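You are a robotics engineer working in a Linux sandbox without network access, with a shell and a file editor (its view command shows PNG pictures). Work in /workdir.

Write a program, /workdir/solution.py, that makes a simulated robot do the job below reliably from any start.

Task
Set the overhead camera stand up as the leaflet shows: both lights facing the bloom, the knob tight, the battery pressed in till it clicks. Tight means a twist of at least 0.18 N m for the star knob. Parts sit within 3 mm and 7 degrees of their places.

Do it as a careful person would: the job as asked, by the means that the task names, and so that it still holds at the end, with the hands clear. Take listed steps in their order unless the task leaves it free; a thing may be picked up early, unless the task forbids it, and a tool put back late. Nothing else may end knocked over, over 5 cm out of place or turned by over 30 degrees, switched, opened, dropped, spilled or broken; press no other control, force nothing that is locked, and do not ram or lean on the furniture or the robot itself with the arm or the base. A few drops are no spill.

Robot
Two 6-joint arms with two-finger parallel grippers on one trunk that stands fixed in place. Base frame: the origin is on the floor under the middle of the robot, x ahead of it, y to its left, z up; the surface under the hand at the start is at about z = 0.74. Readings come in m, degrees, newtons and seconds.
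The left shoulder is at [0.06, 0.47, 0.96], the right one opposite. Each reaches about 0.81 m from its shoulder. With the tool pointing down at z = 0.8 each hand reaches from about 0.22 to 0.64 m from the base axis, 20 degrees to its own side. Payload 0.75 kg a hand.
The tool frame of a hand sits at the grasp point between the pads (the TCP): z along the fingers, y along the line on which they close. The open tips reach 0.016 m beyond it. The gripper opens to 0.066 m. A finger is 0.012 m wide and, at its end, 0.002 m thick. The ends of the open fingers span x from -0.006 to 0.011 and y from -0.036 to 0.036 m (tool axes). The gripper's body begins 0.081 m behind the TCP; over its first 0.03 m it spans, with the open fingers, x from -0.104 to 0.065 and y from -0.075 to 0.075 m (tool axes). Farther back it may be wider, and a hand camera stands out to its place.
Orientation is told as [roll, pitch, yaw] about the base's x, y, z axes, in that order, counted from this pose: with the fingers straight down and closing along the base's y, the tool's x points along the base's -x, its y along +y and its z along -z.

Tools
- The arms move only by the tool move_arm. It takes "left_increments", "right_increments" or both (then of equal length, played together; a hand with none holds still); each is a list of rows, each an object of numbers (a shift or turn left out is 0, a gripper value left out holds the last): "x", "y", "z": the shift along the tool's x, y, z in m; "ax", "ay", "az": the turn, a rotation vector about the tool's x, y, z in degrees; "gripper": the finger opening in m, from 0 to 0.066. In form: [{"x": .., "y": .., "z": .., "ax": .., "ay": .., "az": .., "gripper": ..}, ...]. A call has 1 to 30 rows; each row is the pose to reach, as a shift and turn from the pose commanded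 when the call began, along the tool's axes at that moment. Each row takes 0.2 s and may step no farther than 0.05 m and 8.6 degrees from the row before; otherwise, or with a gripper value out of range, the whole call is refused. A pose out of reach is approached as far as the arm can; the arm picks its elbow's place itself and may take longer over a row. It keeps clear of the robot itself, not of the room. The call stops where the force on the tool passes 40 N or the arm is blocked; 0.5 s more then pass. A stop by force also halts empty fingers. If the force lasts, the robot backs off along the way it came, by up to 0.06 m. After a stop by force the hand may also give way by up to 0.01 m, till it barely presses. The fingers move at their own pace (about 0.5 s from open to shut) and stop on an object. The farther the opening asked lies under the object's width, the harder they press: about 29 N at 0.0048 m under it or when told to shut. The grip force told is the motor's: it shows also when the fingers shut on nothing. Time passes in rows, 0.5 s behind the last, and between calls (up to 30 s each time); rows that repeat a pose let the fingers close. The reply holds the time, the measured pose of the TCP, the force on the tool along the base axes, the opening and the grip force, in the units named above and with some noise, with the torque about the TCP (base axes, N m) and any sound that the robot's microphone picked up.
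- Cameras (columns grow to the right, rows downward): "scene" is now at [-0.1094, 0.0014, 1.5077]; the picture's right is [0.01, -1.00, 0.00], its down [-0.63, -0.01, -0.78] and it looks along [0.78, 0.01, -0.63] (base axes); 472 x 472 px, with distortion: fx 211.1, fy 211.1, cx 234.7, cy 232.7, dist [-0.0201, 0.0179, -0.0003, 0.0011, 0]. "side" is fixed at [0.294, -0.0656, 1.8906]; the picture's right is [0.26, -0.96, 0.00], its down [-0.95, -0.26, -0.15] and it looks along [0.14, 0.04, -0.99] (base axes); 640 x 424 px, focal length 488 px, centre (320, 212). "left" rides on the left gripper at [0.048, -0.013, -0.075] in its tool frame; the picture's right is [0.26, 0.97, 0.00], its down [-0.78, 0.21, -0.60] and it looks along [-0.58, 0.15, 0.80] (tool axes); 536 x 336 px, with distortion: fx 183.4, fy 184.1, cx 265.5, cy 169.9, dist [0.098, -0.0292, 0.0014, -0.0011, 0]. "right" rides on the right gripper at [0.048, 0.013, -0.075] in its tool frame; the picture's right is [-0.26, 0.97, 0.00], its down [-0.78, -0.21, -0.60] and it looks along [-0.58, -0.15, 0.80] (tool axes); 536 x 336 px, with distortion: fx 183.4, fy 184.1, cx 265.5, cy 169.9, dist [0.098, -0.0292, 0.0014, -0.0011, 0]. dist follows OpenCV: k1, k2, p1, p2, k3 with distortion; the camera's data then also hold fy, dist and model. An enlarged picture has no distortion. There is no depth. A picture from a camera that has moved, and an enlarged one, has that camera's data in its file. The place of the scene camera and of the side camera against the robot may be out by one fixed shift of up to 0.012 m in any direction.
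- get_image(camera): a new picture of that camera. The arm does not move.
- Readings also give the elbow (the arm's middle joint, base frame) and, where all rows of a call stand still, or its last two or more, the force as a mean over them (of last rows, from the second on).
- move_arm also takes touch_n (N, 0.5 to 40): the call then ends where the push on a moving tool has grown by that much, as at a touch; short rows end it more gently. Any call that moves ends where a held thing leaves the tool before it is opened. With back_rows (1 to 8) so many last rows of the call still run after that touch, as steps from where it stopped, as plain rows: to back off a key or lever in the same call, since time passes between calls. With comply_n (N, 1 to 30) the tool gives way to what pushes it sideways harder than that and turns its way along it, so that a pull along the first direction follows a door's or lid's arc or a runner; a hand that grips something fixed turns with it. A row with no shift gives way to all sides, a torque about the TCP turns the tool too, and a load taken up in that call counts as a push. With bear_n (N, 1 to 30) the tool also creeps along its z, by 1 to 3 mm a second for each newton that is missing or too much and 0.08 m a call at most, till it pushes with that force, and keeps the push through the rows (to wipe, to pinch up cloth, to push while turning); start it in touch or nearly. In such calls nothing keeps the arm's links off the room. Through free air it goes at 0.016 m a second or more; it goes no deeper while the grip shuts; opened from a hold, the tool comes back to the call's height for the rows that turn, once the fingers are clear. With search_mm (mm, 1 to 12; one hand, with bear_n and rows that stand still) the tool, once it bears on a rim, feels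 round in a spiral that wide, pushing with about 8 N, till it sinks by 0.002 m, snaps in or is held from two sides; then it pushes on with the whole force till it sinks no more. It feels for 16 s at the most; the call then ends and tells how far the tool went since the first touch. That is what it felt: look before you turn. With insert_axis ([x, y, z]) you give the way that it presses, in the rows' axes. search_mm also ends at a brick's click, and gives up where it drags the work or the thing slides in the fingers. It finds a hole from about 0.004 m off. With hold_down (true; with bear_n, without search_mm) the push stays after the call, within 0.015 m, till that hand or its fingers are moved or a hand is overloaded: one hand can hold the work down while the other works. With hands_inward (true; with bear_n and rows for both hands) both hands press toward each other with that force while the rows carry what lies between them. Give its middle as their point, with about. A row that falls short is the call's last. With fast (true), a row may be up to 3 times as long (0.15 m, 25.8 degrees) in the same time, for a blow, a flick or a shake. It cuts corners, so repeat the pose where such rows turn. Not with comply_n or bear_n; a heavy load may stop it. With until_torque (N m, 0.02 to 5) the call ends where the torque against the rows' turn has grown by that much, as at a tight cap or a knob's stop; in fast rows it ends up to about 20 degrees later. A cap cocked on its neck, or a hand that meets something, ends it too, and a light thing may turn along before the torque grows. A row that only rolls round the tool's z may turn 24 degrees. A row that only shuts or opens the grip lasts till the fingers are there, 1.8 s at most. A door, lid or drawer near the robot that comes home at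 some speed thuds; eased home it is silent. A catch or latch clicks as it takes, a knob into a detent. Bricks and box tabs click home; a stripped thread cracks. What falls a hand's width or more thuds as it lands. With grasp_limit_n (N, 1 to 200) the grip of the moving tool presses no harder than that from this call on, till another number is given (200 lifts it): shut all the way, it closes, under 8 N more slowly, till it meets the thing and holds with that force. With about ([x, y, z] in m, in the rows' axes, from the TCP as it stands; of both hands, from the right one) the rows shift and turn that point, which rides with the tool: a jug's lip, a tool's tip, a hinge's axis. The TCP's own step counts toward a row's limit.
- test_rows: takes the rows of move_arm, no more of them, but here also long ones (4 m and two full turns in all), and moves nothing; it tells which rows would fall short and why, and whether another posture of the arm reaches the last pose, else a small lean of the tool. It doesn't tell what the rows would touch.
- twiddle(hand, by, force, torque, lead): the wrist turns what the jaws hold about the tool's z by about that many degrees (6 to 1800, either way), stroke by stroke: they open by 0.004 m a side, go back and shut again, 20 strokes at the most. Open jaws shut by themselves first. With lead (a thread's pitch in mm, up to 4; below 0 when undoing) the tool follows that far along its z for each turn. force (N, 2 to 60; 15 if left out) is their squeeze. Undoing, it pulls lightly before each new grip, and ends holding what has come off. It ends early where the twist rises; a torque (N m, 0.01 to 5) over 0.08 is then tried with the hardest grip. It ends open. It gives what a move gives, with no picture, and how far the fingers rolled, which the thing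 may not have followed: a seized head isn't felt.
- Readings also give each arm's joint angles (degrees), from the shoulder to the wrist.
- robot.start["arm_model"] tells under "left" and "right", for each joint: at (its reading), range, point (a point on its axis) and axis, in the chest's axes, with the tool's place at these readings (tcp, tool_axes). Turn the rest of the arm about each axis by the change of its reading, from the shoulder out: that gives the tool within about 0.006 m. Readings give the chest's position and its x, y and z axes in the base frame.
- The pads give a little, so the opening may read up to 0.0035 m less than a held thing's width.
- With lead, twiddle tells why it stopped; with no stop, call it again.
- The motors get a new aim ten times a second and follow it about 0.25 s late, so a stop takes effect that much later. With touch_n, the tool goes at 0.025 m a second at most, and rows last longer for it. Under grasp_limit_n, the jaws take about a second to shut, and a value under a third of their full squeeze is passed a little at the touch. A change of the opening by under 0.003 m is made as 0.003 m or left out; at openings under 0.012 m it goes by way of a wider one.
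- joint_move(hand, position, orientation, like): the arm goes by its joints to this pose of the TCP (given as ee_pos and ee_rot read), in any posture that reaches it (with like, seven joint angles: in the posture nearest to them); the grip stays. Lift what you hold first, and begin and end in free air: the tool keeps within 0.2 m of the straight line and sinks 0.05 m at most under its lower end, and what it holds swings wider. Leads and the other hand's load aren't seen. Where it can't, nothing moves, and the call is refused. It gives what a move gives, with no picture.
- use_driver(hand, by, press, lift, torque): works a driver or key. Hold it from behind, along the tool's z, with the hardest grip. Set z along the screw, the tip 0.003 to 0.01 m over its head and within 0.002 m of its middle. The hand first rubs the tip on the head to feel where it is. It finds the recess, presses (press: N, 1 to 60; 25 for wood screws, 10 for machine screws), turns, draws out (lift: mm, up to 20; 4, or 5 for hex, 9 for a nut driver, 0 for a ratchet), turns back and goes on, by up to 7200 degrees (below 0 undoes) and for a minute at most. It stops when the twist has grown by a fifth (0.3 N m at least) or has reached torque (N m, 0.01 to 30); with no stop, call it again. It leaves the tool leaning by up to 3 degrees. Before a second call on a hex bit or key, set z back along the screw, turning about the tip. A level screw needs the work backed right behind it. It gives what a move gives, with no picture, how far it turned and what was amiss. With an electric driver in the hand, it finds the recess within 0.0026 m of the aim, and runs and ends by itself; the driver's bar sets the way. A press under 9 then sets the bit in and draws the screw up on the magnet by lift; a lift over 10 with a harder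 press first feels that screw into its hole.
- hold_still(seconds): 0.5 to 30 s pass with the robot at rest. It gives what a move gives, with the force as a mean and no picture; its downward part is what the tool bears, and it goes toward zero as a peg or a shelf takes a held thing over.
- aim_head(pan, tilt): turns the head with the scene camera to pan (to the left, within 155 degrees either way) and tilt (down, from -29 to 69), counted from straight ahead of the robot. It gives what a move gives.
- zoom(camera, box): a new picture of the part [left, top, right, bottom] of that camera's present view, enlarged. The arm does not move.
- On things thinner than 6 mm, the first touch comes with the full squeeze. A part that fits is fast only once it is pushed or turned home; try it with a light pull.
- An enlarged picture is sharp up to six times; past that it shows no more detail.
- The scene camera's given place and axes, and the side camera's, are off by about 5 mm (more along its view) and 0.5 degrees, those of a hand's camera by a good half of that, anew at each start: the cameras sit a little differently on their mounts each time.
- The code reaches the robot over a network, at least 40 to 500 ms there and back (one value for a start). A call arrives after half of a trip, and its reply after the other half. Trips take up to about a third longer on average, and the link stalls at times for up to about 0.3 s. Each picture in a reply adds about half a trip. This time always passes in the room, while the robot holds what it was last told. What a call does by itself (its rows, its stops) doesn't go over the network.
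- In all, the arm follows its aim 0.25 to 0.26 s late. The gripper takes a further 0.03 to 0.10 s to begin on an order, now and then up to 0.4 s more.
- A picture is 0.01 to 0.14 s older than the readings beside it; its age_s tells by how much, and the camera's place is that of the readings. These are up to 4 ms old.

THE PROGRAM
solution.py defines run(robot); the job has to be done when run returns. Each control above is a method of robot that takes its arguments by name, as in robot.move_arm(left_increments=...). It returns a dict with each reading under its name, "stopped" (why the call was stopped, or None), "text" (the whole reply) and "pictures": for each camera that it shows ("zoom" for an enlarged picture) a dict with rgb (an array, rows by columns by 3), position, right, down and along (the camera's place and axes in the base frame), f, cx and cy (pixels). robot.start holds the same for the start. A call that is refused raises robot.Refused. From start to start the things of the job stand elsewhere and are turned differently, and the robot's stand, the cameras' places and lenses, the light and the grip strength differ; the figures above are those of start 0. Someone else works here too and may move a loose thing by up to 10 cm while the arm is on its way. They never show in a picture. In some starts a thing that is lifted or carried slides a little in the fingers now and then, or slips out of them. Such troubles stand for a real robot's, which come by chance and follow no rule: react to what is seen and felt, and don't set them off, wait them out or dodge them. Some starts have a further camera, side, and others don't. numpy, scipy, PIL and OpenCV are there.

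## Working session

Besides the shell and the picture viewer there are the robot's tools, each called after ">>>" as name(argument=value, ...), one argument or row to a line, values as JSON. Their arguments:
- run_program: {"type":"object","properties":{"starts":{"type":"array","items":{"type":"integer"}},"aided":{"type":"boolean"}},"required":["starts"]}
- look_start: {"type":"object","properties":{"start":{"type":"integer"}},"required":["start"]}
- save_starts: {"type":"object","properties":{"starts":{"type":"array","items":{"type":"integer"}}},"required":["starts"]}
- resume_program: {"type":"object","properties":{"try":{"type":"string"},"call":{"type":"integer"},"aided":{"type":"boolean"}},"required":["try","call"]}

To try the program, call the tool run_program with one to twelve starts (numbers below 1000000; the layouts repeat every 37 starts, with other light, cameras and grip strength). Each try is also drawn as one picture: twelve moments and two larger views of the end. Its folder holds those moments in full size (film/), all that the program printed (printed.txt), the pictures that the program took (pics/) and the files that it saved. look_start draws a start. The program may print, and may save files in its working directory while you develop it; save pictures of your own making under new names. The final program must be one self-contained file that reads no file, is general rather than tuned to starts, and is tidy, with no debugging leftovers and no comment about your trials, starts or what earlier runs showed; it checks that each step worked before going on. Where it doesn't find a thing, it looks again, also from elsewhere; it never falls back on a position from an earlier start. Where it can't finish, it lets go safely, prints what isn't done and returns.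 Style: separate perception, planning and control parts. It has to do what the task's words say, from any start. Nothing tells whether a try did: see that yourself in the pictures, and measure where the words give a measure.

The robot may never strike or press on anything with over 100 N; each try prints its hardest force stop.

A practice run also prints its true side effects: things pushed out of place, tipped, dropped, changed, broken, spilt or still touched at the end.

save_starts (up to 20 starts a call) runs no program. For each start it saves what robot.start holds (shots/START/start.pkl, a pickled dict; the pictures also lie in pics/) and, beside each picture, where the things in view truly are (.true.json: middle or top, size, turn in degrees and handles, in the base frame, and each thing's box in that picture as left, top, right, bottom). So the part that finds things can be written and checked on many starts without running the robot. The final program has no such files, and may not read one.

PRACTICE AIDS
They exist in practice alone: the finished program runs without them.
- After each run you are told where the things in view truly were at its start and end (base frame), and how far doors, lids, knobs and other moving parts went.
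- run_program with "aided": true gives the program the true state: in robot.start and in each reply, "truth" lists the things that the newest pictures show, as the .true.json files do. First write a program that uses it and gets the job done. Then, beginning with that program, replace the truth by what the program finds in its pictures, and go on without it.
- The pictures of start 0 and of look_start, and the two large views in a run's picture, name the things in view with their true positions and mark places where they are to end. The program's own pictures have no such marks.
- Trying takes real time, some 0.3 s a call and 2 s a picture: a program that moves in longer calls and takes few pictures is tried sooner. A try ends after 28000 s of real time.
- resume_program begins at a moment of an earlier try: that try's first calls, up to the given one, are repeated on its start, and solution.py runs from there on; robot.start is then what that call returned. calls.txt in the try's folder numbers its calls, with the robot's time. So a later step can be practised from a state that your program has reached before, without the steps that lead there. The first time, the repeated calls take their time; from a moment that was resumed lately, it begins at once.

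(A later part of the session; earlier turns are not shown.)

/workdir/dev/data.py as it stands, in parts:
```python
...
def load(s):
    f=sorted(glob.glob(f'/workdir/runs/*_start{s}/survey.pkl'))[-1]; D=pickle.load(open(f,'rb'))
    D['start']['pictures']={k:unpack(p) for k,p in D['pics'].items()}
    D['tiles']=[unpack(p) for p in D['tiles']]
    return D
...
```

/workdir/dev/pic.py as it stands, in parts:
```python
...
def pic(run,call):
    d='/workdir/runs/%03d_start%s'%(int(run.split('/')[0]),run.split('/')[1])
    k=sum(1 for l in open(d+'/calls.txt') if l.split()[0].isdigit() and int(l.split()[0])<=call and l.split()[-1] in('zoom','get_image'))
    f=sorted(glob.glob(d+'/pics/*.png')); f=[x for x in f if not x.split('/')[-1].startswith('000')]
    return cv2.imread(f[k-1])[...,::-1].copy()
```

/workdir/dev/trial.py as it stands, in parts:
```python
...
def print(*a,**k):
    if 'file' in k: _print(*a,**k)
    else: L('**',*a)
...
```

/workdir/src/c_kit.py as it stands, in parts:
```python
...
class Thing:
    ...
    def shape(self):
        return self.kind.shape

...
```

View /workdir/start0/pics/000_scene.png

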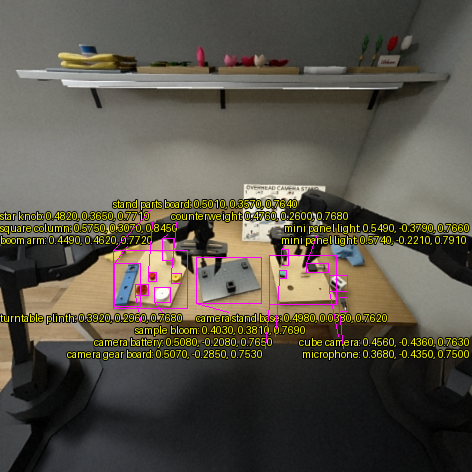

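```bash
cd /workdir && ls runs/ | head -30; ls runs/001*/pics | head -40; cat dev/pic.py
```

```text
003_start0
005_start29
006_start10
006_start29
007_start18
007_start55
007_start9
008_start22
008_start34
009_start22
009_start34
010_start9
011_start9
012_start9
013_start9
014_start9
015_start9
016_start10
016_start8
017_start11
017_start12
017_start18
017_start20
017_start22
017_start23
017_start24
017_start27
017_start29
017_start31
017_start34
import cv2,glob,json
def pic(run,call):
    d='/workdir/runs/%03d_start%s'%(int(run.split('/')[0]),run.split('/')[1])
    k=sum(1 for l in open(d+'/calls.txt') if l.split()[0].isdigit() and int(l.split()[0])<=call and l.split()[-1] in('zoom','get_image'))
    f=sorted(glob.glob(d+'/pics/*.png')); f=[x for x in f if not x.split('/')[-1].startswith('000')]
    return cv2.imread(f[k-1])[...,::-1].copy()ls: cannot access 'runs/001*/pics': No such file or directory
```

```bash
cd /workdir && cat > solution.py <<'EOF'
import numpy as np, cv2
def run(robot):
    ims=[]
    def z(cam,box):
        p=robot.zoom(camera=cam,box=box)['pictures']['zoom']; ims.append(cv2.resize(p['rgb'],(int(p['rgb'].shape[1]*400/p['rgb'].shape[0]),400)))
    for box in ([250,135,325,210],[290,135,365,210],[250,170,325,245],[290,170,365,245]): z('scene',box)
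    cv2.imwrite('leaf.png',np.hstack(ims)[...,::-1]); ims=[]
    z('left',[180,110,360,230])
    for f in (12,22,30):
        r=robot.move_arm(right_increments=[{}]*15,bear_n=f)
        print(f,r['right_ee_pos'],r['right_force'],[l for l in r['text'].split('\n') if not l.startswith(('left_','right_','chest','head '))],[k for k in r if not k.startswith(('left','right'))])
        z('left',[180,110,360,230])
    cv2.imwrite('press.png',np.vstack([np.hstack(ims[:2]),np.hstack(ims[2:])])[...,::-1])
EOF
```

```text
(no output)
```

>>> resume_program(
  try="023_start9",
  call=997,
  aided=true,
)

```text
start 9: the program ran to its end; ended at 1710 s after 11 calls; force stops 0; side effects: rig battery is still touched; picture: runs/024_start9/film.png
truly, at the start (base frame, m): camera stand base middle [0.409, 0.078, 0.762], turned 176.0 degrees; turntable plinth middle [0.311, 0.321, 0.768], turned -88.0 degrees; sample bloom middle [0.307, 0.406, 0.769], turned -88.0 degrees; mini panel light middle [0.505, -0.169, 0.791], turned -88.0 degrees; mini panel light middle [0.44, -0.415, 0.748], turned 143.0 degrees; square column middle [0.489, 0.363, 0.845], turned -88.0 degrees; boom arm middle [0.402, 0.48, 0.772], turned -88.0 degrees; counterweight middle [0.441, 0.295, 0.768], turned -40.0 degrees; cube camera middle [0.334, -0.414, 0.763], turned 174.0 degrees; microphone middle [0.389, -0.124, 0.769], turned -89.0 degrees; star knob middle [0.409, 0.541, 0.753], turned 109.0 degrees; camera battery middle [0.494, -0.333, 0.765], turned 39.0 degrees; stand parts board middle [0.407, 0.4, 0.764], turned -88.0 degrees; camera gear board middle [0.437, -0.232, 0.753], turned -88.0 degrees
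truly, at the end (base frame, m): camera stand base middle [0.359, 0.034, 0.762], turned -31.0 degrees; turntable plinth middle [0.338, 0.0, 0.76], turned -37.0 degrees; sample bloom middle [0.339, -0.001, 0.781], turned -32.0 degrees; mini panel light middle [0.42, -0.049, 0.799], turned 148.0 degrees; mini panel light middle [0.257, 0.05, 0.799], turned -31.0 degrees; square column middle [0.39, 0.088, 0.838], turned -121.0 degrees; boom arm middle [0.373, 0.063, 0.913], turned -32.0 degrees; counterweight middle [0.417, 0.134, 0.924], turned -67.0 degrees; cube camera middle [0.331, -0.003, 0.917], turned -32.0 degrees; microphone middle [0.419, -0.506, 0.75], turned -91.0 degrees; star knob middle [0.387, 0.086, 0.926], turned 81.0 degrees; camera battery middle [0.33, -0.003, 0.945], turned 148.0 degrees; camera gear board middle [0.437, -0.232, 0.753], turned -88.0 degrees; stand parts board middle [0.407, 0.399, 0.764], turned -88.0 degrees
12 [0.3368, 0.0002, 0.9858] [5.8, 7.2, 16.7] ['t: 1702.5', "right joints allow a turn about the tool's z of: [100.0, -240.0]"] ['stopped', 'text', 't', 'chest position', 'chest axes', 'head pan, tilt', 'truth', 'pictures']
22 [0.337, 0.0049, 0.9857] [1.8, 1.6, 27.0] ['t: 1706.2', "right joints allow a turn about the tool's z of: [100.0, -240.0]"] ['stopped', 'text', 't', 'chest position', 'chest axes', 'head pan, tilt', 'truth', 'pictures']
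30 [0.3368, 0.0151, 0.9654] [4.5, 4.6, 34.7] ['t: 1709.9', "right joints allow a turn about the tool's z of: [100.0, -240.0]"] ['stopped', 'text', 't', 'chest position', 'chest axes', 'head pan, tilt', 'truth', 'pictures']
```

View /workdir/runs/024_start9/leaf.png

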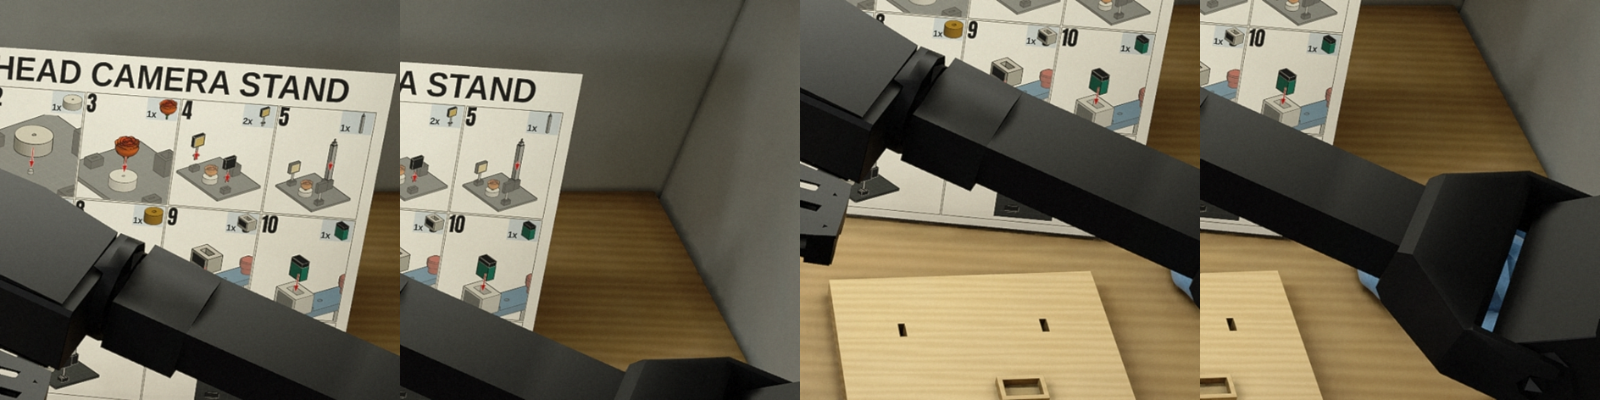

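View /workdir/runs/024_start9/press.png

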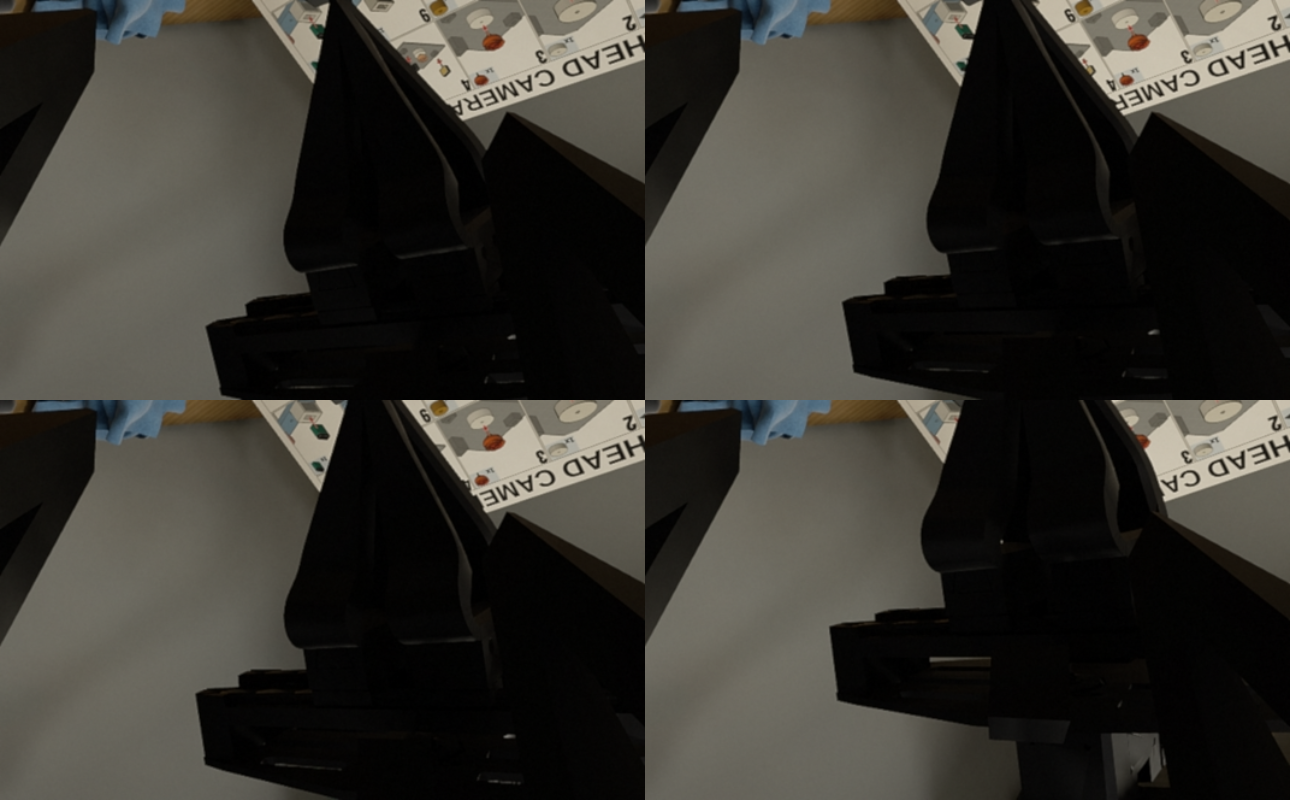

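```bash
cd /workdir && ls runs/003_start0 runs/003_start0/pics | head -40; ls runs/023_start9/pics | head -5; sed -n 1,20p runs/023_start9/calls.txt
```

```text
runs/003_start0:
calls.txt
film
film.png
pics
printed.txt
solution.py
z_base.png
z_leaf.png
z_leaf1.png
z_leaf2.png
z_leaf3.png
z_leaf4.png
z_left.png
z_right.png
z_sbase.png
z_sleaf.png
z_sleft.png
z_sright.png

runs/003_start0/pics:
000_left.json
000_left.png
000_right.json
000_right.png
000_scene.json
000_scene.png
000_side.json
000_side.png
001_zoom.json
001_zoom.png
002_zoom.json
002_zoom.png
003_zoom.json
003_zoom.png
004_zoom.json
004_zoom.png
005_zoom.json
005_zoom.png
006_zoom.json
000_left.json
000_left.png
000_right.json
000_right.png
000_scene.json
1 0.8 s joint_move
2 1.6 s joint_move
3 5.5 s move_arm
4 9.1 s move_arm
5 10.2 s aim_head
6 10.3 s get_image
7 10.4 s zoom
8 10.6 s zoom
9 10.7 s zoom
10 10.8 s zoom
11 11.0 s zoom
12 11.1 s zoom
13 11.3 s zoom
14 11.4 s zoom
15 11.5 s zoom
16 11.7 s zoom
17 11.8 s zoom
18 11.9 s zoom
19 23.9 s zoom
20 26.4 s zoom
```

```bash
cd /workdir && python3 -c "
import cv2,numpy as np
ims=[cv2.imread(f'runs/003_start0/{n}.png') for n in ['z_leaf1','z_leaf2','z_leaf3','z_leaf4']]
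print([i.shape for i in ims])
cv2.imwrite('/tmp/a.png',np.vstack([np.hstack(ims[:2]),np.hstack(ims[2:])]))
"
```

```text
[(424, 640, 3), (424, 640, 3), (424, 640, 3), (424, 640, 3)]
```

View /tmp/a.png

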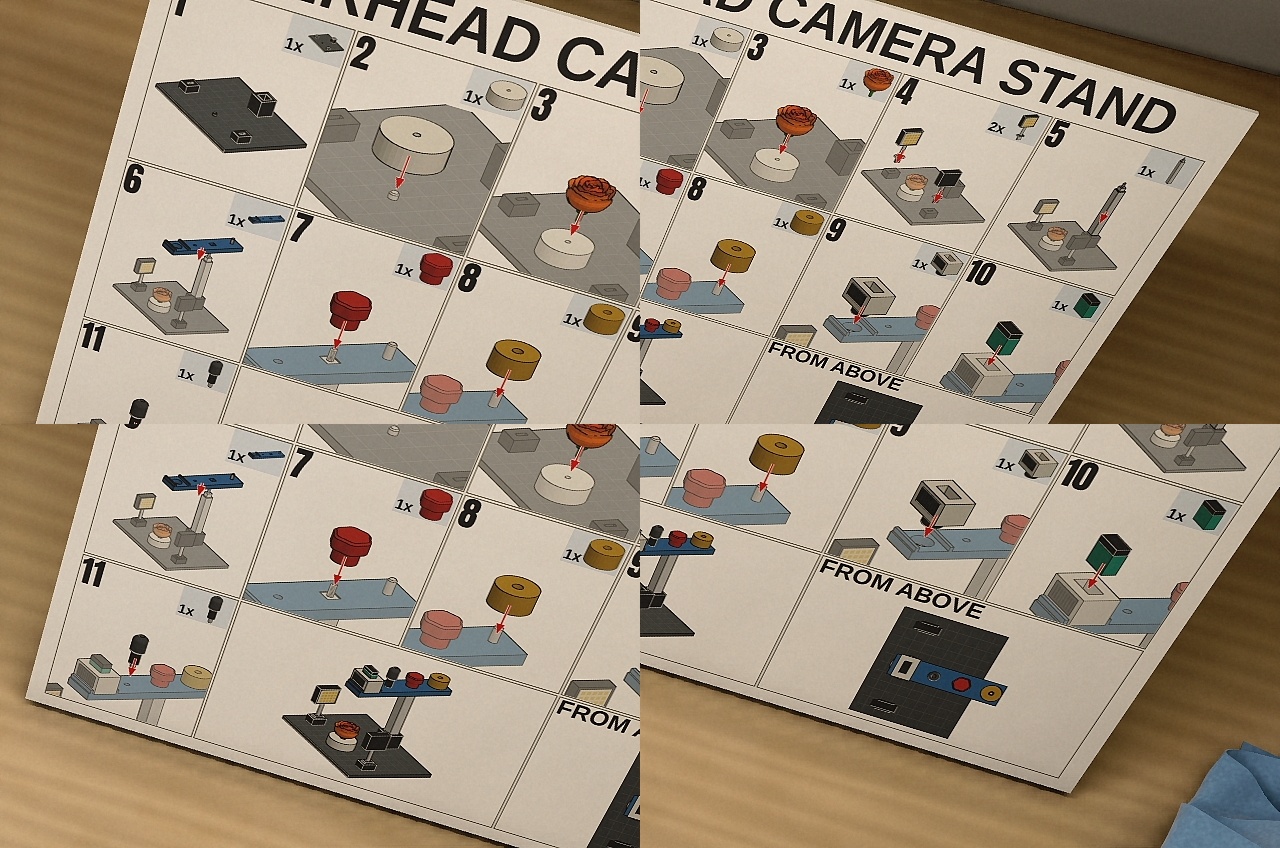

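```bash
cd /workdir && python3 -c "
import cv2,numpy as np
a=cv2.imread('runs/003_start0/z_leaf3.png')
b=cv2.resize(a[200:290,50:170],None,fx=7,fy=7,interpolation=cv2.INTER_CUBIC); c=cv2.resize(a[225:315,320:410],None,fx=7,fy=7,interpolation=cv2.INTER_CUBIC)
cv2.imwrite('/tmp/a.png',np.hstack([b,c]))
"
```

```text
(no output)
```

View /tmp/a.png

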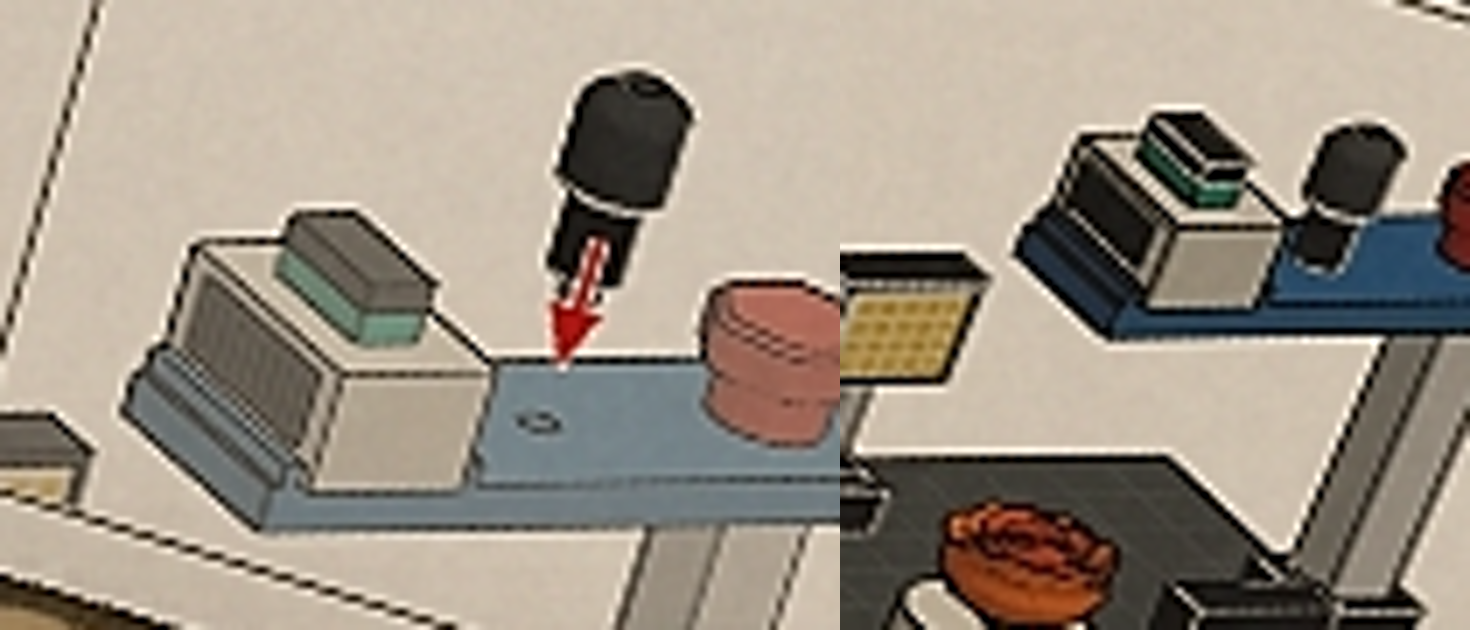

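```bash
cd /workdir && sed -n '944,968p' runs/023_start9/calls.txt | tr '\n' ';'; python3 -c "
import sys; sys.path.insert(0,'dev')
from pic import pic
import cv2,numpy as np
ims=[pic('23/9',c) for c in (945,947,949,959,964,965)]
ims=[cv2.resize((255*(i/255.)**0.6).astype('u1'),(536,336)) for i in ims]
cv2.imwrite('/tmp/a.png',np.vstack([np.hstack(ims[:3]),np.hstack(ims[3:])])[...,::-1])
"; python3 - <<'EOF'
import json,glob
for s in range(37):
    f=glob.glob(f'/workdir/shots/{s}/pics/*scene*.true.json')
    d=json.load(open(f[0])); d=d if isinstance(d,list) else d['things']
    b=[t for t in d if 'battery' in t['name']]; g=[t for t in d if 'gear' in t['name']]
    if b: print(s,b[0]['tilt'],round((b[0]['yaw']-g[0]['yaw']+180)%360-180),b[0]['centre'][2],end=' | ')
EOF
```

```text
944 1605.7 s move_arm;945 1605.8 s zoom;946 1611.1 s move_arm;947 1611.2 s zoom;948 1616.1 s move_arm;949 1616.2 s zoom;950 1624.8 s move_arm;951 1627.8 s move_arm;952 1627.9 s zoom;953 1629.8 s move_arm;954 1629.9 s zoom;955 1631.8 s move_arm;956 1632.8 s move_arm;957 1634.2 s move_arm;958 1637.0 s move_arm;959 1637.0 s zoom;960 1637.2 s zoom;961 1644.4 s move_arm;962 1649.6 s move_arm;963 1655.0 s move_arm;964 1655.0 s zoom;965 1655.2 s zoom;966 1655.3 s zoom;967 1655.4 s zoom;968 1655.5 s zoom;0 90 -20 0.765 | 1 90 93 0.747 | 2 90 -19 0.765 | 3 90 -133 0.754 | 4 90 115 0.765 | 5 90 -108 0.765 | 6 90 -147 0.747 | 7 90 -172 0.765 | 8 90 104 0.765 | 9 90 127 0.765 | 10 90 -129 0.765 | 11 90 -17 0.765 | 12 90 -63 0.765 | 13 90 39 0.765 | 14 90 115 0.765 | 15 90 -32 0.765 | 16 90 105 0.765 | 17 90 -174 0.765 | 18 90 -5 0.747 | 19 90 134 0.765 | 20 90 -20 0.765 | Traceback (most recent call last):
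  File "<stdin>", line 6, in <module>
IndexError: list index out of range
```

View /tmp/a.png

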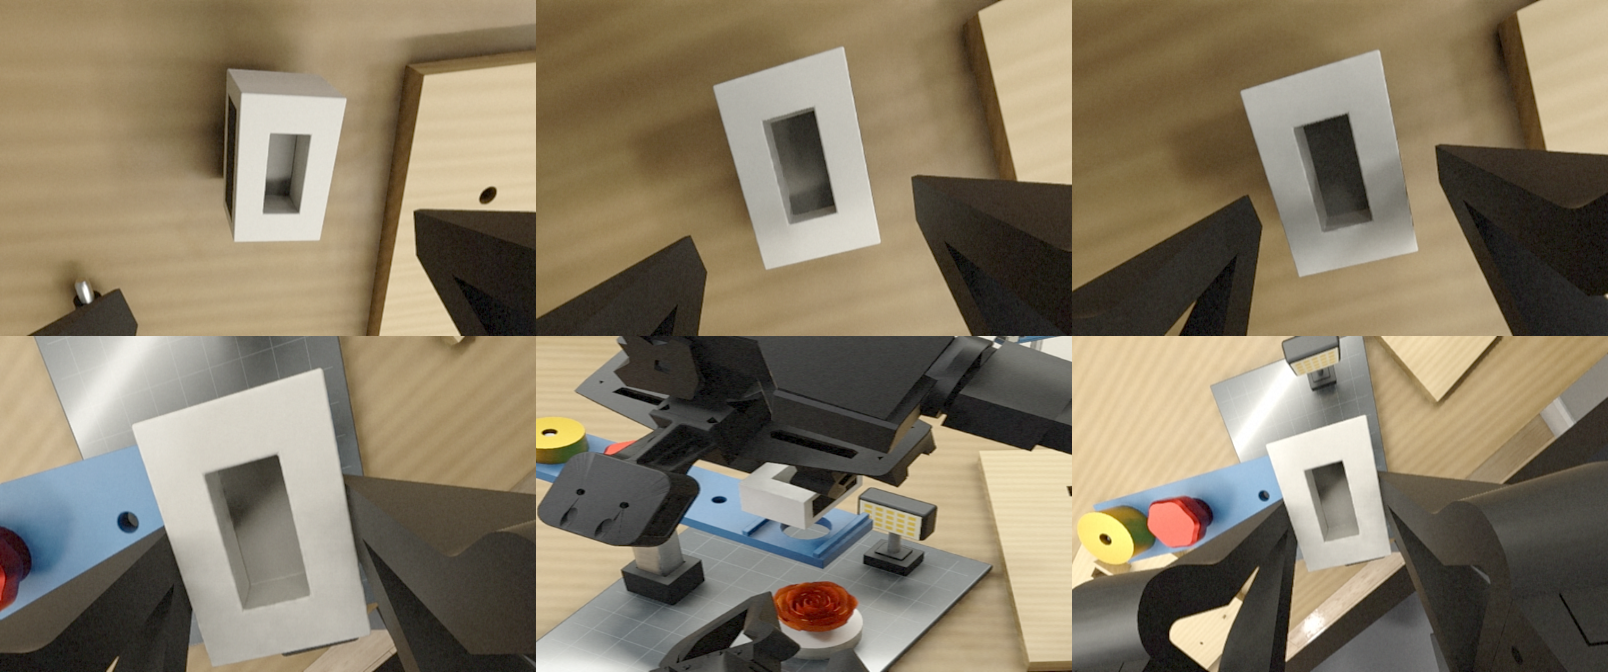

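```bash
cd /workdir && grep -ih 'sound\|hear\|thud\|click\|microphone picked' runs/*/log.txt runs/*/printed.txt | grep -v Setback | cut -c1-200 | head; python3 - <<'EOF'
import pickle
d=pickle.load(open('/workdir/shots/9/start.pkl','rb')); print(list(d)); print(d['text'][:1500])
EOF
```

```text
['stopped', 'text', 't', 'left_ee_pos', 'left_ee_rot', 'left_force', 'left_torque', 'left_finger_gap', 'left_grip_force', 'left_joint angles', 'left_elbow', 'right_ee_pos', 'right_ee_rot', 'right_force', 'right_torque', 'right_finger_gap', 'right_grip_force', 'right_joint angles', 'right_elbow', 'chest position', 'chest axes', 'head pan, tilt', 'pictures', 'arm_model']
t: 0.0
left_ee_pos: [0.3599, 0.2127, 0.9864]
left_ee_rot: [0.4, 0.5, -0.1]
left_force: [0.2, 1.5, -0.1]
left_torque: [-0.06, -0.03, -0.01]
left_finger_gap: 0.0659
left_grip_force: 0.0
left_joint angles: [40.6, 8.6, 0.0, 93.2, 0.1, 78.8, 40.5]
left_elbow: [0.1391, 0.4021, 1.248]
right_ee_pos: [0.3304, -0.1264, 1.0541]
right_ee_rot: [-0.5, 0.6, 0.0]
right_force: [0.7, 1.1, 1.4]
right_torque: [-0.03, 0.0, 0.03]
right_finger_gap: 0.0659
right_grip_force: 0.1
right_joint angles: [51.7, 16.2, 0.0, 69.5, 0.2, 95.1, 51.7]
right_elbow: [0.1472, -0.3601, 1.2318]
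chest position: [0.0, -0.0001, 0.9599]
chest axes: [[1.0, 0.0, 0.0], [0.0, 1.0, 0.0], [0.0, 0.0, 1.0]]
head pan, tilt: [3.0, 46.1]
```

```bash
cd /workdir && cat > solution.py <<'EOF'
import numpy as np, cv2
from scipy.spatial.transform import Rotation
def run(robot):
    ims=[]
    def z(cam,box):
        p=robot.zoom(camera=cam,box=box)['pictures']['zoom']; ims.append(cv2.resize((255*(p['rgb']/255.)**0.6).astype('u1'),(536,336)))
    R=Rotation.from_euler('xyz',robot.start['right_ee_rot'],degrees=True).as_matrix()@np.diag([-1,1,-1])
    print(robot.start['right_ee_rot'],robot.start['right_joint angles'])
    d=R.T@[0,0,-1]
    box=[190,40,350,140]
    z('left',box)
    for k in range(9):
        s=0.012 if k<2 else 0.007
        r=robot.move_arm(right_increments=[dict(zip('xyz',(d*s*min(i+1,4)/4).tolist())) for i in range(7)])
        print(k,r['right_ee_pos'],r['right_ee_rot'],r['right_force'],[l for l in r['text'].split('\n') if not l.startswith(('left_','right_','chest','head ','t:','right joints'))],[t['centre'] for t in r['truth'] if 'batt' in t['name'] or 'cube' in t['name']])
        z('left',box)
        if r['stopped']: break
    ims=(ims+[ims[0]*0]*9)[:10]; ims=[ims[i] for i in (0,2,4,6,7,9)]
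    cv2.imwrite('press.png',np.vstack([np.hstack(ims[:3]),np.hstack(ims[3:])])[...,::-1])
EOF
```

```text
(no output)
```

>>> resume_program(
  try="023_start9",
  call=997,
  aided=true,
)

```text
start 9: the program ran to its end; ended at 1718 s after 19 calls; force stops 0; side effects: rig battery is still touched; picture: runs/025_start9/film.png
truly, at the start (base frame, m): camera stand base middle [0.409, 0.078, 0.762], turned 176.0 degrees; turntable plinth middle [0.311, 0.321, 0.768], turned -88.0 degrees; sample bloom middle [0.307, 0.406, 0.769], turned -88.0 degrees; mini panel light middle [0.505, -0.169, 0.791], turned -88.0 degrees; mini panel light middle [0.44, -0.415, 0.748], turned 143.0 degrees; square column middle [0.489, 0.363, 0.845], turned -88.0 degrees; boom arm middle [0.402, 0.48, 0.772], turned -88.0 degrees; counterweight middle [0.441, 0.295, 0.768], turned -40.0 degrees; cube camera middle [0.334, -0.414, 0.763], turned 174.0 degrees; microphone middle [0.389, -0.124, 0.769], turned -89.0 degrees; star knob middle [0.409, 0.541, 0.753], turned 109.0 degrees; camera battery middle [0.494, -0.333, 0.765], turned 39.0 degrees; stand parts board middle [0.407, 0.4, 0.764], turned -88.0 degrees; camera gear board middle [0.437, -0.232, 0.753], turned -88.0 degrees
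truly, at the end (base frame, m): camera stand base middle [0.359, 0.034, 0.762], turned -31.0 degrees; turntable plinth middle [0.338, 0.0, 0.76], turned -37.0 degrees; sample bloom middle [0.339, -0.001, 0.781], turned -32.0 degrees; mini panel light middle [0.42, -0.049, 0.799], turned 148.0 degrees; mini panel light middle [0.257, 0.05, 0.799], turned -31.0 degrees; square column middle [0.391, 0.088, 0.837], turned -121.0 degrees; boom arm middle [0.375, 0.063, 0.913], turned -32.0 degrees; counterweight middle [0.419, 0.134, 0.924], turned -67.0 degrees; cube camera middle [0.335, -0.001, 0.92], turned -32.0 degrees; microphone middle [0.419, -0.506, 0.75], turned -91.0 degrees; star knob middle [0.389, 0.087, 0.926], turned 81.0 degrees; camera battery middle [0.336, 0.002, 0.947], turned 149.0 degrees; camera gear board middle [0.437, -0.232, 0.753], turned -88.0 degrees
[5.7, 5.9, -15.9] [56.4, 36.8, 0.0, 48.9, 7.4, 90.7, 72.9]
0 [0.3382, -0.0035, 0.9868] [7.0, 5.5, -15.8] [8.7, 13.0, 4.2] [] [[0.336, -0.001, 0.919], [0.336, -0.002, 0.947]]
1 [0.3384, -0.0026, 0.9856] [8.2, 5.1, -15.7] [7.2, 11.0, 10.3] [] [[0.336, -0.002, 0.918], [0.336, -0.002, 0.946]]
2 [0.3382, -0.0026, 0.9852] [8.8, 5.0, -15.7] [6.5, 9.6, 12.3] [] [[0.336, -0.002, 0.918], [0.336, -0.002, 0.946]]
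3 [0.3381, -0.0022, 0.9851] [9.5, 4.8, -15.7] [5.0, 6.5, 15.9] [] [[0.336, -0.002, 0.918], [0.336, -0.001, 0.946]]
4 [0.3383, -0.0014, 0.9849] [10.2, 4.6, -15.6] [3.2, 5.1, 17.5] [] [[0.336, -0.002, 0.919], [0.336, -0.001, 0.946]]
5 [0.3383, -0.0007, 0.9848] [10.9, 4.3, -15.5] [2.8, 4.8, 20.6] [] [[0.336, -0.002, 0.919], [0.336, -0.001, 0.946]]
6 [0.3389, 0.0009, 0.9847] [11.8, 4.1, -15.4] [2.7, 5.1, 26.3] [] [[0.335, -0.002, 0.919], [0.336, 0.001, 0.946]]
7 [0.3392, 0.0018, 0.9845] [12.5, 3.9, -15.3] [3.5, 3.6, 31.8] [] [[0.335, -0.001, 0.919], [0.336, 0.001, 0.947]]
8 [0.3392, 0.0023, 0.9842] [13.2, 3.8, -15.3] [2.2, 2.9, 38.0] [] [[0.335, -0.001, 0.92], [0.336, 0.002, 0.947]]
```

View /workdir/runs/025_start9/press.png

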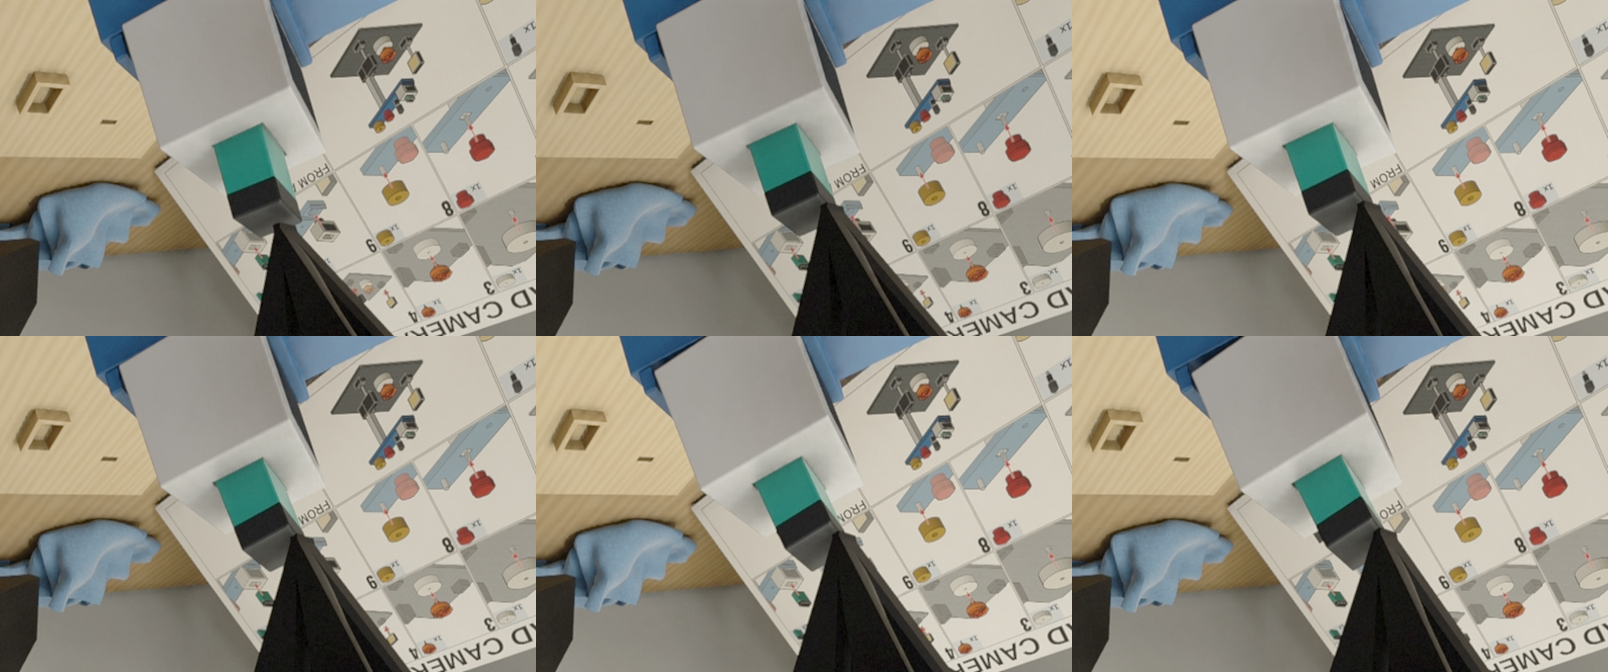

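```bash
cd /workdir && cat > dev/pic.py <<'EOF'
import cv2,glob,json
def files(run):
    d='/workdir/runs/%03d_start%s'%(int(run.split('/')[0]),run.split('/')[1])
    f=[x for x in glob.glob(d+'/pics/*.png') if not x.split('/')[-1].startswith('000')]
    return d,sorted(f,key=lambda x:int(x.split('/')[-1].split('_')[0]))
def path(run,call):
    d,f=files(run)
    k=sum(1 for l in open(d+'/calls.txt') if l.split()[0].isdigit() and int(l.split()[0])<=call and l.split()[-1] in('zoom','get_image'))
    return f[k-1]
def pic(run,call): return cv2.imread(path(run,call))[...,::-1].copy()
EOF
ls runs/023_start9/pics/*.png | wc -l; grep -c 'zoom\|get_image' runs/023_start9/calls.txt; ls runs/023_start9/pics/*.png | tail -3; grep -v 'zoom$\|move_arm$\|joint_move$' runs/023_start9/calls.txt | head -20
```

```text
462
458
runs/023_start9/pics/996_zoom.png
runs/023_start9/pics/997_zoom.png
runs/023_start9/pics/999_zoom.png
5 10.2 s aim_head
6 10.3 s get_image
83 207.2 s aim_head
84 207.3 s get_image
114 259.5 s aim_head
115 259.6 s get_image
142 298.8 s aim_head
143 298.9 s get_image
197 390.6 s aim_head
198 390.7 s get_image
434 806.1 s aim_head
435 806.2 s get_image
824 1440.5 s aim_head
825 1440.5 s get_image
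930 1597.6 s aim_head
931 1597.7 s get_image
1011 1745.4 s aim_head
1012 1745.4 s get_image
```

```bash
cd /workdir && python3 - <<'EOF'
import sys; sys.path.insert(0,'dev')
from pic import *
import numpy as np
ps=[path('23/9',c) for c in (882,884,886,888,890,892,896,902,903)]
print(ps)
ims=[cv2.resize((255*(cv2.imread(p)/255.)**0.7).astype('u1'),(536,336)) for p in ps]
cv2.imwrite('/tmp/a.png',np.vstack([np.hstack(ims[:3]),np.hstack(ims[3:6]),np.hstack(ims[6:])]))
EOF
sed -n '880,906p' runs/023_start9/calls.txt | tr '\n' ';'
```

```text
['/workdir/runs/023_start9/pics/933_zoom.png', '/workdir/runs/023_start9/pics/937_zoom.png', '/workdir/runs/023_start9/pics/939_zoom.png', '/workdir/runs/023_start9/pics/942_zoom.png', '/workdir/runs/023_start9/pics/944_zoom.png', '/workdir/runs/023_start9/pics/946_zoom.png', '/workdir/runs/023_start9/pics/950_zoom.png', '/workdir/runs/023_start9/pics/956_zoom.png', '/workdir/runs/023_start9/pics/957_zoom.png']
880 1499.2 s zoom;881 1503.6 s move_arm;882 1505.0 s move_arm;883 1510.9 s move_arm;884 1511.0 s zoom;885 1515.8 s move_arm;886 1515.9 s zoom;887 1520.0 s move_arm;888 1520.1 s zoom;889 1524.0 s move_arm;890 1524.0 s zoom;891 1525.7 s move_arm;892 1525.8 s zoom;893 1527.7 s move_arm;894 1529.1 s move_arm;895 1531.5 s move_arm;896 1531.5 s zoom;897 1531.7 s zoom;898 1538.5 s move_arm;899 1542.0 s move_arm;900 1549.1 s move_arm;901 1553.7 s move_arm;902 1553.8 s zoom;903 1553.9 s zoom;904 1554.0 s zoom;905 1554.2 s zoom;906 1554.3 s zoom;
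```

View /tmp/a.png

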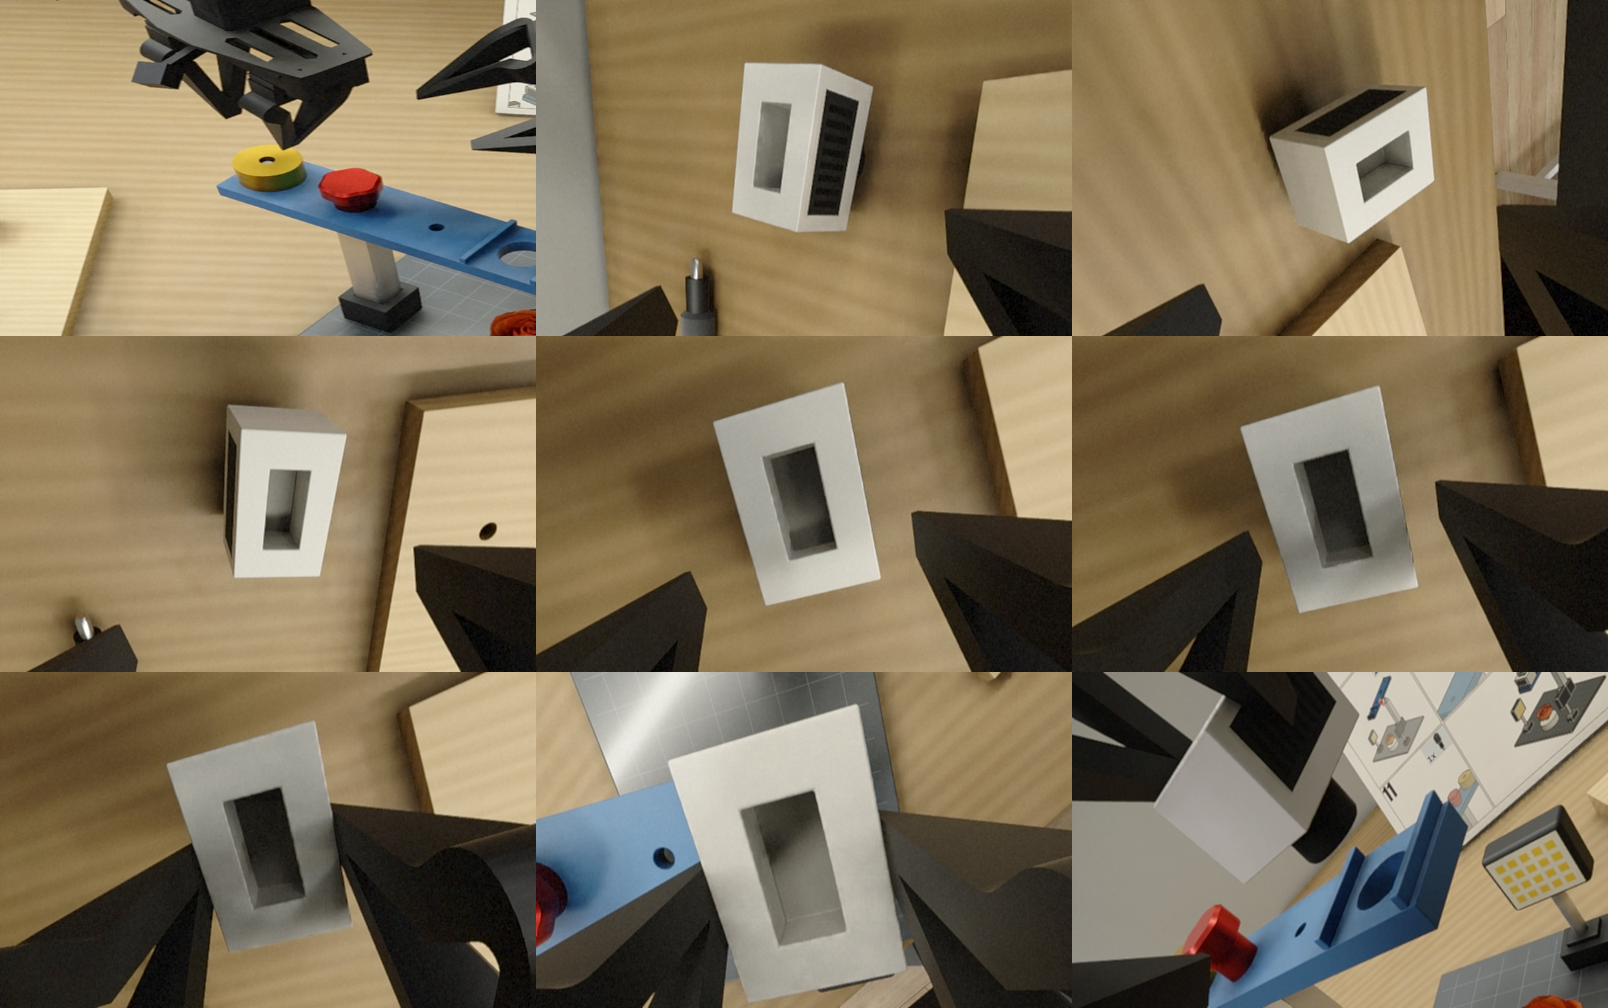

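```bash
cd /workdir && python3 - <<'EOF'
import sys; sys.path.insert(0,'dev')
from pic import *
import numpy as np
def go(call,top,floor,corner):
    p=path('23/9',call); j=json.load(open(p[:-3]+'json')); f=j.get('f') or j['fx']
    K=np.array([[f,0,j['cx']],[0,f,j['cy']],[0,0,1]])
    P=np.array([[-26,-18,0],[26,-18,0],[26,18,0],[-26,18,0]],float)
    for PP in (P,P*[1,-1,1]):
        ok,r,t=cv2.solvePnP(PP,np.array(top,float),K,None,flags=cv2.SOLVEPNP_IPPE)
        R=cv2.Rodrigues(r)[0]; eye=-R.T@t.ravel()
        if eye[2]<0: continue
        print('res',np.abs(cv2.projectPoints(PP,r,t,K,None)[0][:,0]-top).max(),eye)
        for sx in (-1,1):
            for sy in (-1,1):
                d=np.arange(0,25,.1); q=cv2.projectPoints(np.c_[0*d+14.5*sx,0*d+7.5*sy,-d],r,t,K,None)[0][:,0]
                e=np.linalg.norm(q-floor,axis=1); print(sx,sy,round(d[e.argmin()],1),round(e.min(),1))
go(886,[(251,146),(354,87),(362,180),(276,243)],(312,163),0)
go(902,[(133,88),(214,330),(369,296),(323,32)],(252,249),0)
EOF
```

```text
res 0.5080411710293617 [-116.04939156   69.50464368  121.33805493]
-1 -1 0.0 44.7
-1 1 0.0 29.1
1 -1 16.1 0.4
1 1 10.5 36.8
res 4.910861445892067 [-4.35067589  9.71354345 88.22320207]
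-1 -1 24.9 113.6
-1 1 24.9 130.2
1 -1 22.3 1.5
1 1 13.8 58.7
```

```bash
cd /workdir && sed -n 1,125p src/f_arm_model.py
```

```text
# ======================================================================================================================
# The robot's model: kinematics and calibration
# ======================================================================================================================

HANDS = ('left', 'right')
DOWNWARD = np.diag([-1.0, 1.0, -1.0])
OPEN = 0.066
FINGERTIP = np.array([3, 0, 16]) * MM
UPPER_ARM = Shape(25).lofted([(40, (-35, 35), (-50, 50)), (330, (-35, 90), (-50, 50))]).finish(60)
FOREARM = Shape(25).lofted([(-32, (-35, 270), (-42, 42)), (38, (-35, 270), (-42, 42))]).finish(60)


def other_hand(hand):
    return HANDS[1 - HANDS.index(hand)]


@functools.lru_cache
def hand_shape(gap_mm, fingers_only=False):
    """The gripper in the tool's frame, with some room to spare around everything but the fingers."""
    shape = Shape(4)
    for side in (-1, 1):
        sections = ((16, (-3, 9), (0, 2)), (-40, (-23, 22), (6.5, 24)), (-57, (-29, 27), (8.5, 27)), (-72, (-24, 18), (8.5, 27)))
        shape.lofted([(z, xs, side * (np.array(ys) + gap_mm / 2)) for z, xs, ys in sections])
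    if not fingers_only:
        shape.spacing = 10 * MM
        shape.lofted([(z, (-36, 29), (-79, 79)) for z in (-68, -104)])
        shape.lofted([(z, (-40, 36), (-36, 36)) for z in (-104, -225)])
        shape.lofted([(z, xs, (-27, 27)) for z, xs in ((-63, (48, 54)), (-77, (25, 69)), (-92, (25, 56)))])
        shape.lofted([(z, xs, (-25, 25)) for z, xs in ((-88, (-101, -95)), (-108, (-108, -36)), (-124, (-113, -36)),
                                                       (-140, (-80, -36)))])
    return shape.finish(120)


def hand_with(gap, fingers_only=False):
    return hand_shape(int(round(np.clip(gap, 0, OPEN) / MM)), fingers_only)


class Chain:
    """One arm's kinematics. Joint angles are radians about z, y, y, x, y, x; the wrist is always kept bent one way."""

    UPPER, LOWER, HAND = np.array([0.06, 0, 0.3]), 0.3, 0.2
    TOOL_AXES = np.array([[0.0, 0, 1], [0, 1, 0], [-1, 0, 0]])
    LOW = np.array([-165, -95, 22, -168, 14, -168]) * DEG
    HIGH = np.array([165, 66, 145, 168, 120, 168]) * DEG

    def __init__(self, start, hand):
        model, chest = start['arm_model'][hand], np.array(start['chest position'])
        self.shoulder = chest + model['point'][1]
        self.signs = np.array([-1, 1, 1, -1, 1, -1]) if model['axis'][0][2] < 0 else np.ones(6)
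        tool = frame(Rotation.from_matrix(np.array(model['tool_axes']).T).as_matrix(), chest + model['tcp'])
        self.told_mount = inv(tool) @ View.of(start['pictures'][hand]).pose
        self.adjust(np.zeros(17))

    def adjust(self, errors):
        """Takes on six joint offsets, a nudge of the camera on its mount, and a shift and tilt of the whole arm."""
        self.offsets = errors[:6].copy()
        self.mount = self.told_mount @ nudged(np.eye(4), errors[6:12])
        self.stand = frame(rot([*errors[15:17], 0]), self.shoulder + errors[12:15]) @ frame(p=-self.shoulder)

    def links(self, q):
        """The elbow, the wrist, the forearm's axes and the tool's pose at the given angles."""
        upper = rz(q[0]) @ ry(q[1])
        elbow = self.shoulder + upper @ self.UPPER
        fore = upper @ ry(q[2] - np.pi / 2) @ rx(q[3])
        wrist = elbow + self.LOWER * fore[:, 0]
        hand = fore @ ry(q[4]) @ rx(q[5])
        return elbow, wrist, fore, frame(hand @ self.TOOL_AXES, wrist + self.HAND * hand[:, 0])

    def told(self, q):
        """The tool's pose as the robot reckons it."""
        return self.links(q)[3]

    def tool(self, q):
        """The tool's true pose."""
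        return self.stand @ self.links(q + self.offsets)[3]

    def camera(self, q):
        return self.tool(q) @ self.mount

    def jacobian(self, q):
        elbow, wrist, fore, tool = self.links(q)
        side = rz(q[0])[:, 1]
        axes = np.array([EZ, side, side, fore[:, 0], fore[:, 1], tool[:3, 2]])
        points = np.array([self.shoulder, self.shoulder, elbow, wrist, wrist, wrist])
        return np.vstack([np.cross(axes, tool[:3, 3] - points).T, axes.T])

    def solve_all(self, poses, slack=0.0):
        """The joint readings that truly put the tool at each of the poses; NaN where there are none."""
        poses = inv(self.stand) @ poses
        x, y, z = (poses[:, :3, 3] - self.HAND * poses[:, :3, 2] - self.shoulder).T
        upper, distance = norm(self.UPPER), np.sqrt(x * x + y * y + z * z)
        bend = (upper ** 2 + self.LOWER ** 2 - distance ** 2) / (2 * upper * self.LOWER)
        lift = (upper ** 2 + distance ** 2 - self.LOWER ** 2) / (2 * upper * distance)
        crook = np.arctan2(self.UPPER[0], self.UPPER[2])
        waist = np.arctan2(y, x)
        shoulder = np.arctan2(np.hypot(x, y), z) - np.arccos(np.clip(lift, -1, 1)) - crook
        elbow = np.pi - np.arccos(np.clip(bend, -1, 1)) + crook
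        slope = shoulder + elbow - np.pi / 2
        ahead = np.stack([np.cos(waist) * np.cos(slope), np.sin(waist) * np.cos(slope), -np.sin(slope)], 1)
        side = np.stack([-np.sin(waist), np.cos(waist), 0 * waist], 1)
        W = np.stack([ahead, side, np.cross(ahead, side)], 1) @ poses[:, :3, :3] @ self.TOOL_AXES.T
        q = np.stack([waist, shoulder, elbow, np.arctan2(W[:, 1, 0], -W[:, 2, 0]), np.arccos(np.clip(W[:, 0, 0], -1, 1)),
                      np.arctan2(W[:, 0, 1], W[:, 0, 2])], 1) - self.offsets
        q[(bend <= -1) | ~self.allows(q, slack)] = np.nan
        return q

    def solve(self, pose, slack=0.0):
        q = self.solve_all(pose[None], slack)[0]
        return None if np.isnan(q[0]) else q

    def allows(self, q, slack=0.0):
        """Whether the joints are in their ranges, and the bracket on the gripper stays off the forearm."""
        bent = q[..., 4] + 42 * DEG * ramp(-np.cos(q[..., 5]), 0.3, 0.9) > 142 * DEG + slack
        return (q > self.LOW - slack).all(-1) & (q < self.HIGH + slack).all(-1) & ~bent

    def strain(self, q):
        """A cost that grows as joints near their limits, and is endless where there are no angles."""
        slack = np.minimum(q - self.LOW, self.HIGH - q)
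        cost = (ramp(slack, np.array([10, 10, 28, 20, 20, 20]) * DEG, 0) ** 2).sum(-1) + 0.1 * (q[..., [3, 5]] ** 2).sum(-1) / 4
        return np.where(np.isnan(cost), np.inf, cost)

    def bodies(self, q, gap):
        """The hand and the forearm as (shape, pose) pairs."""
```

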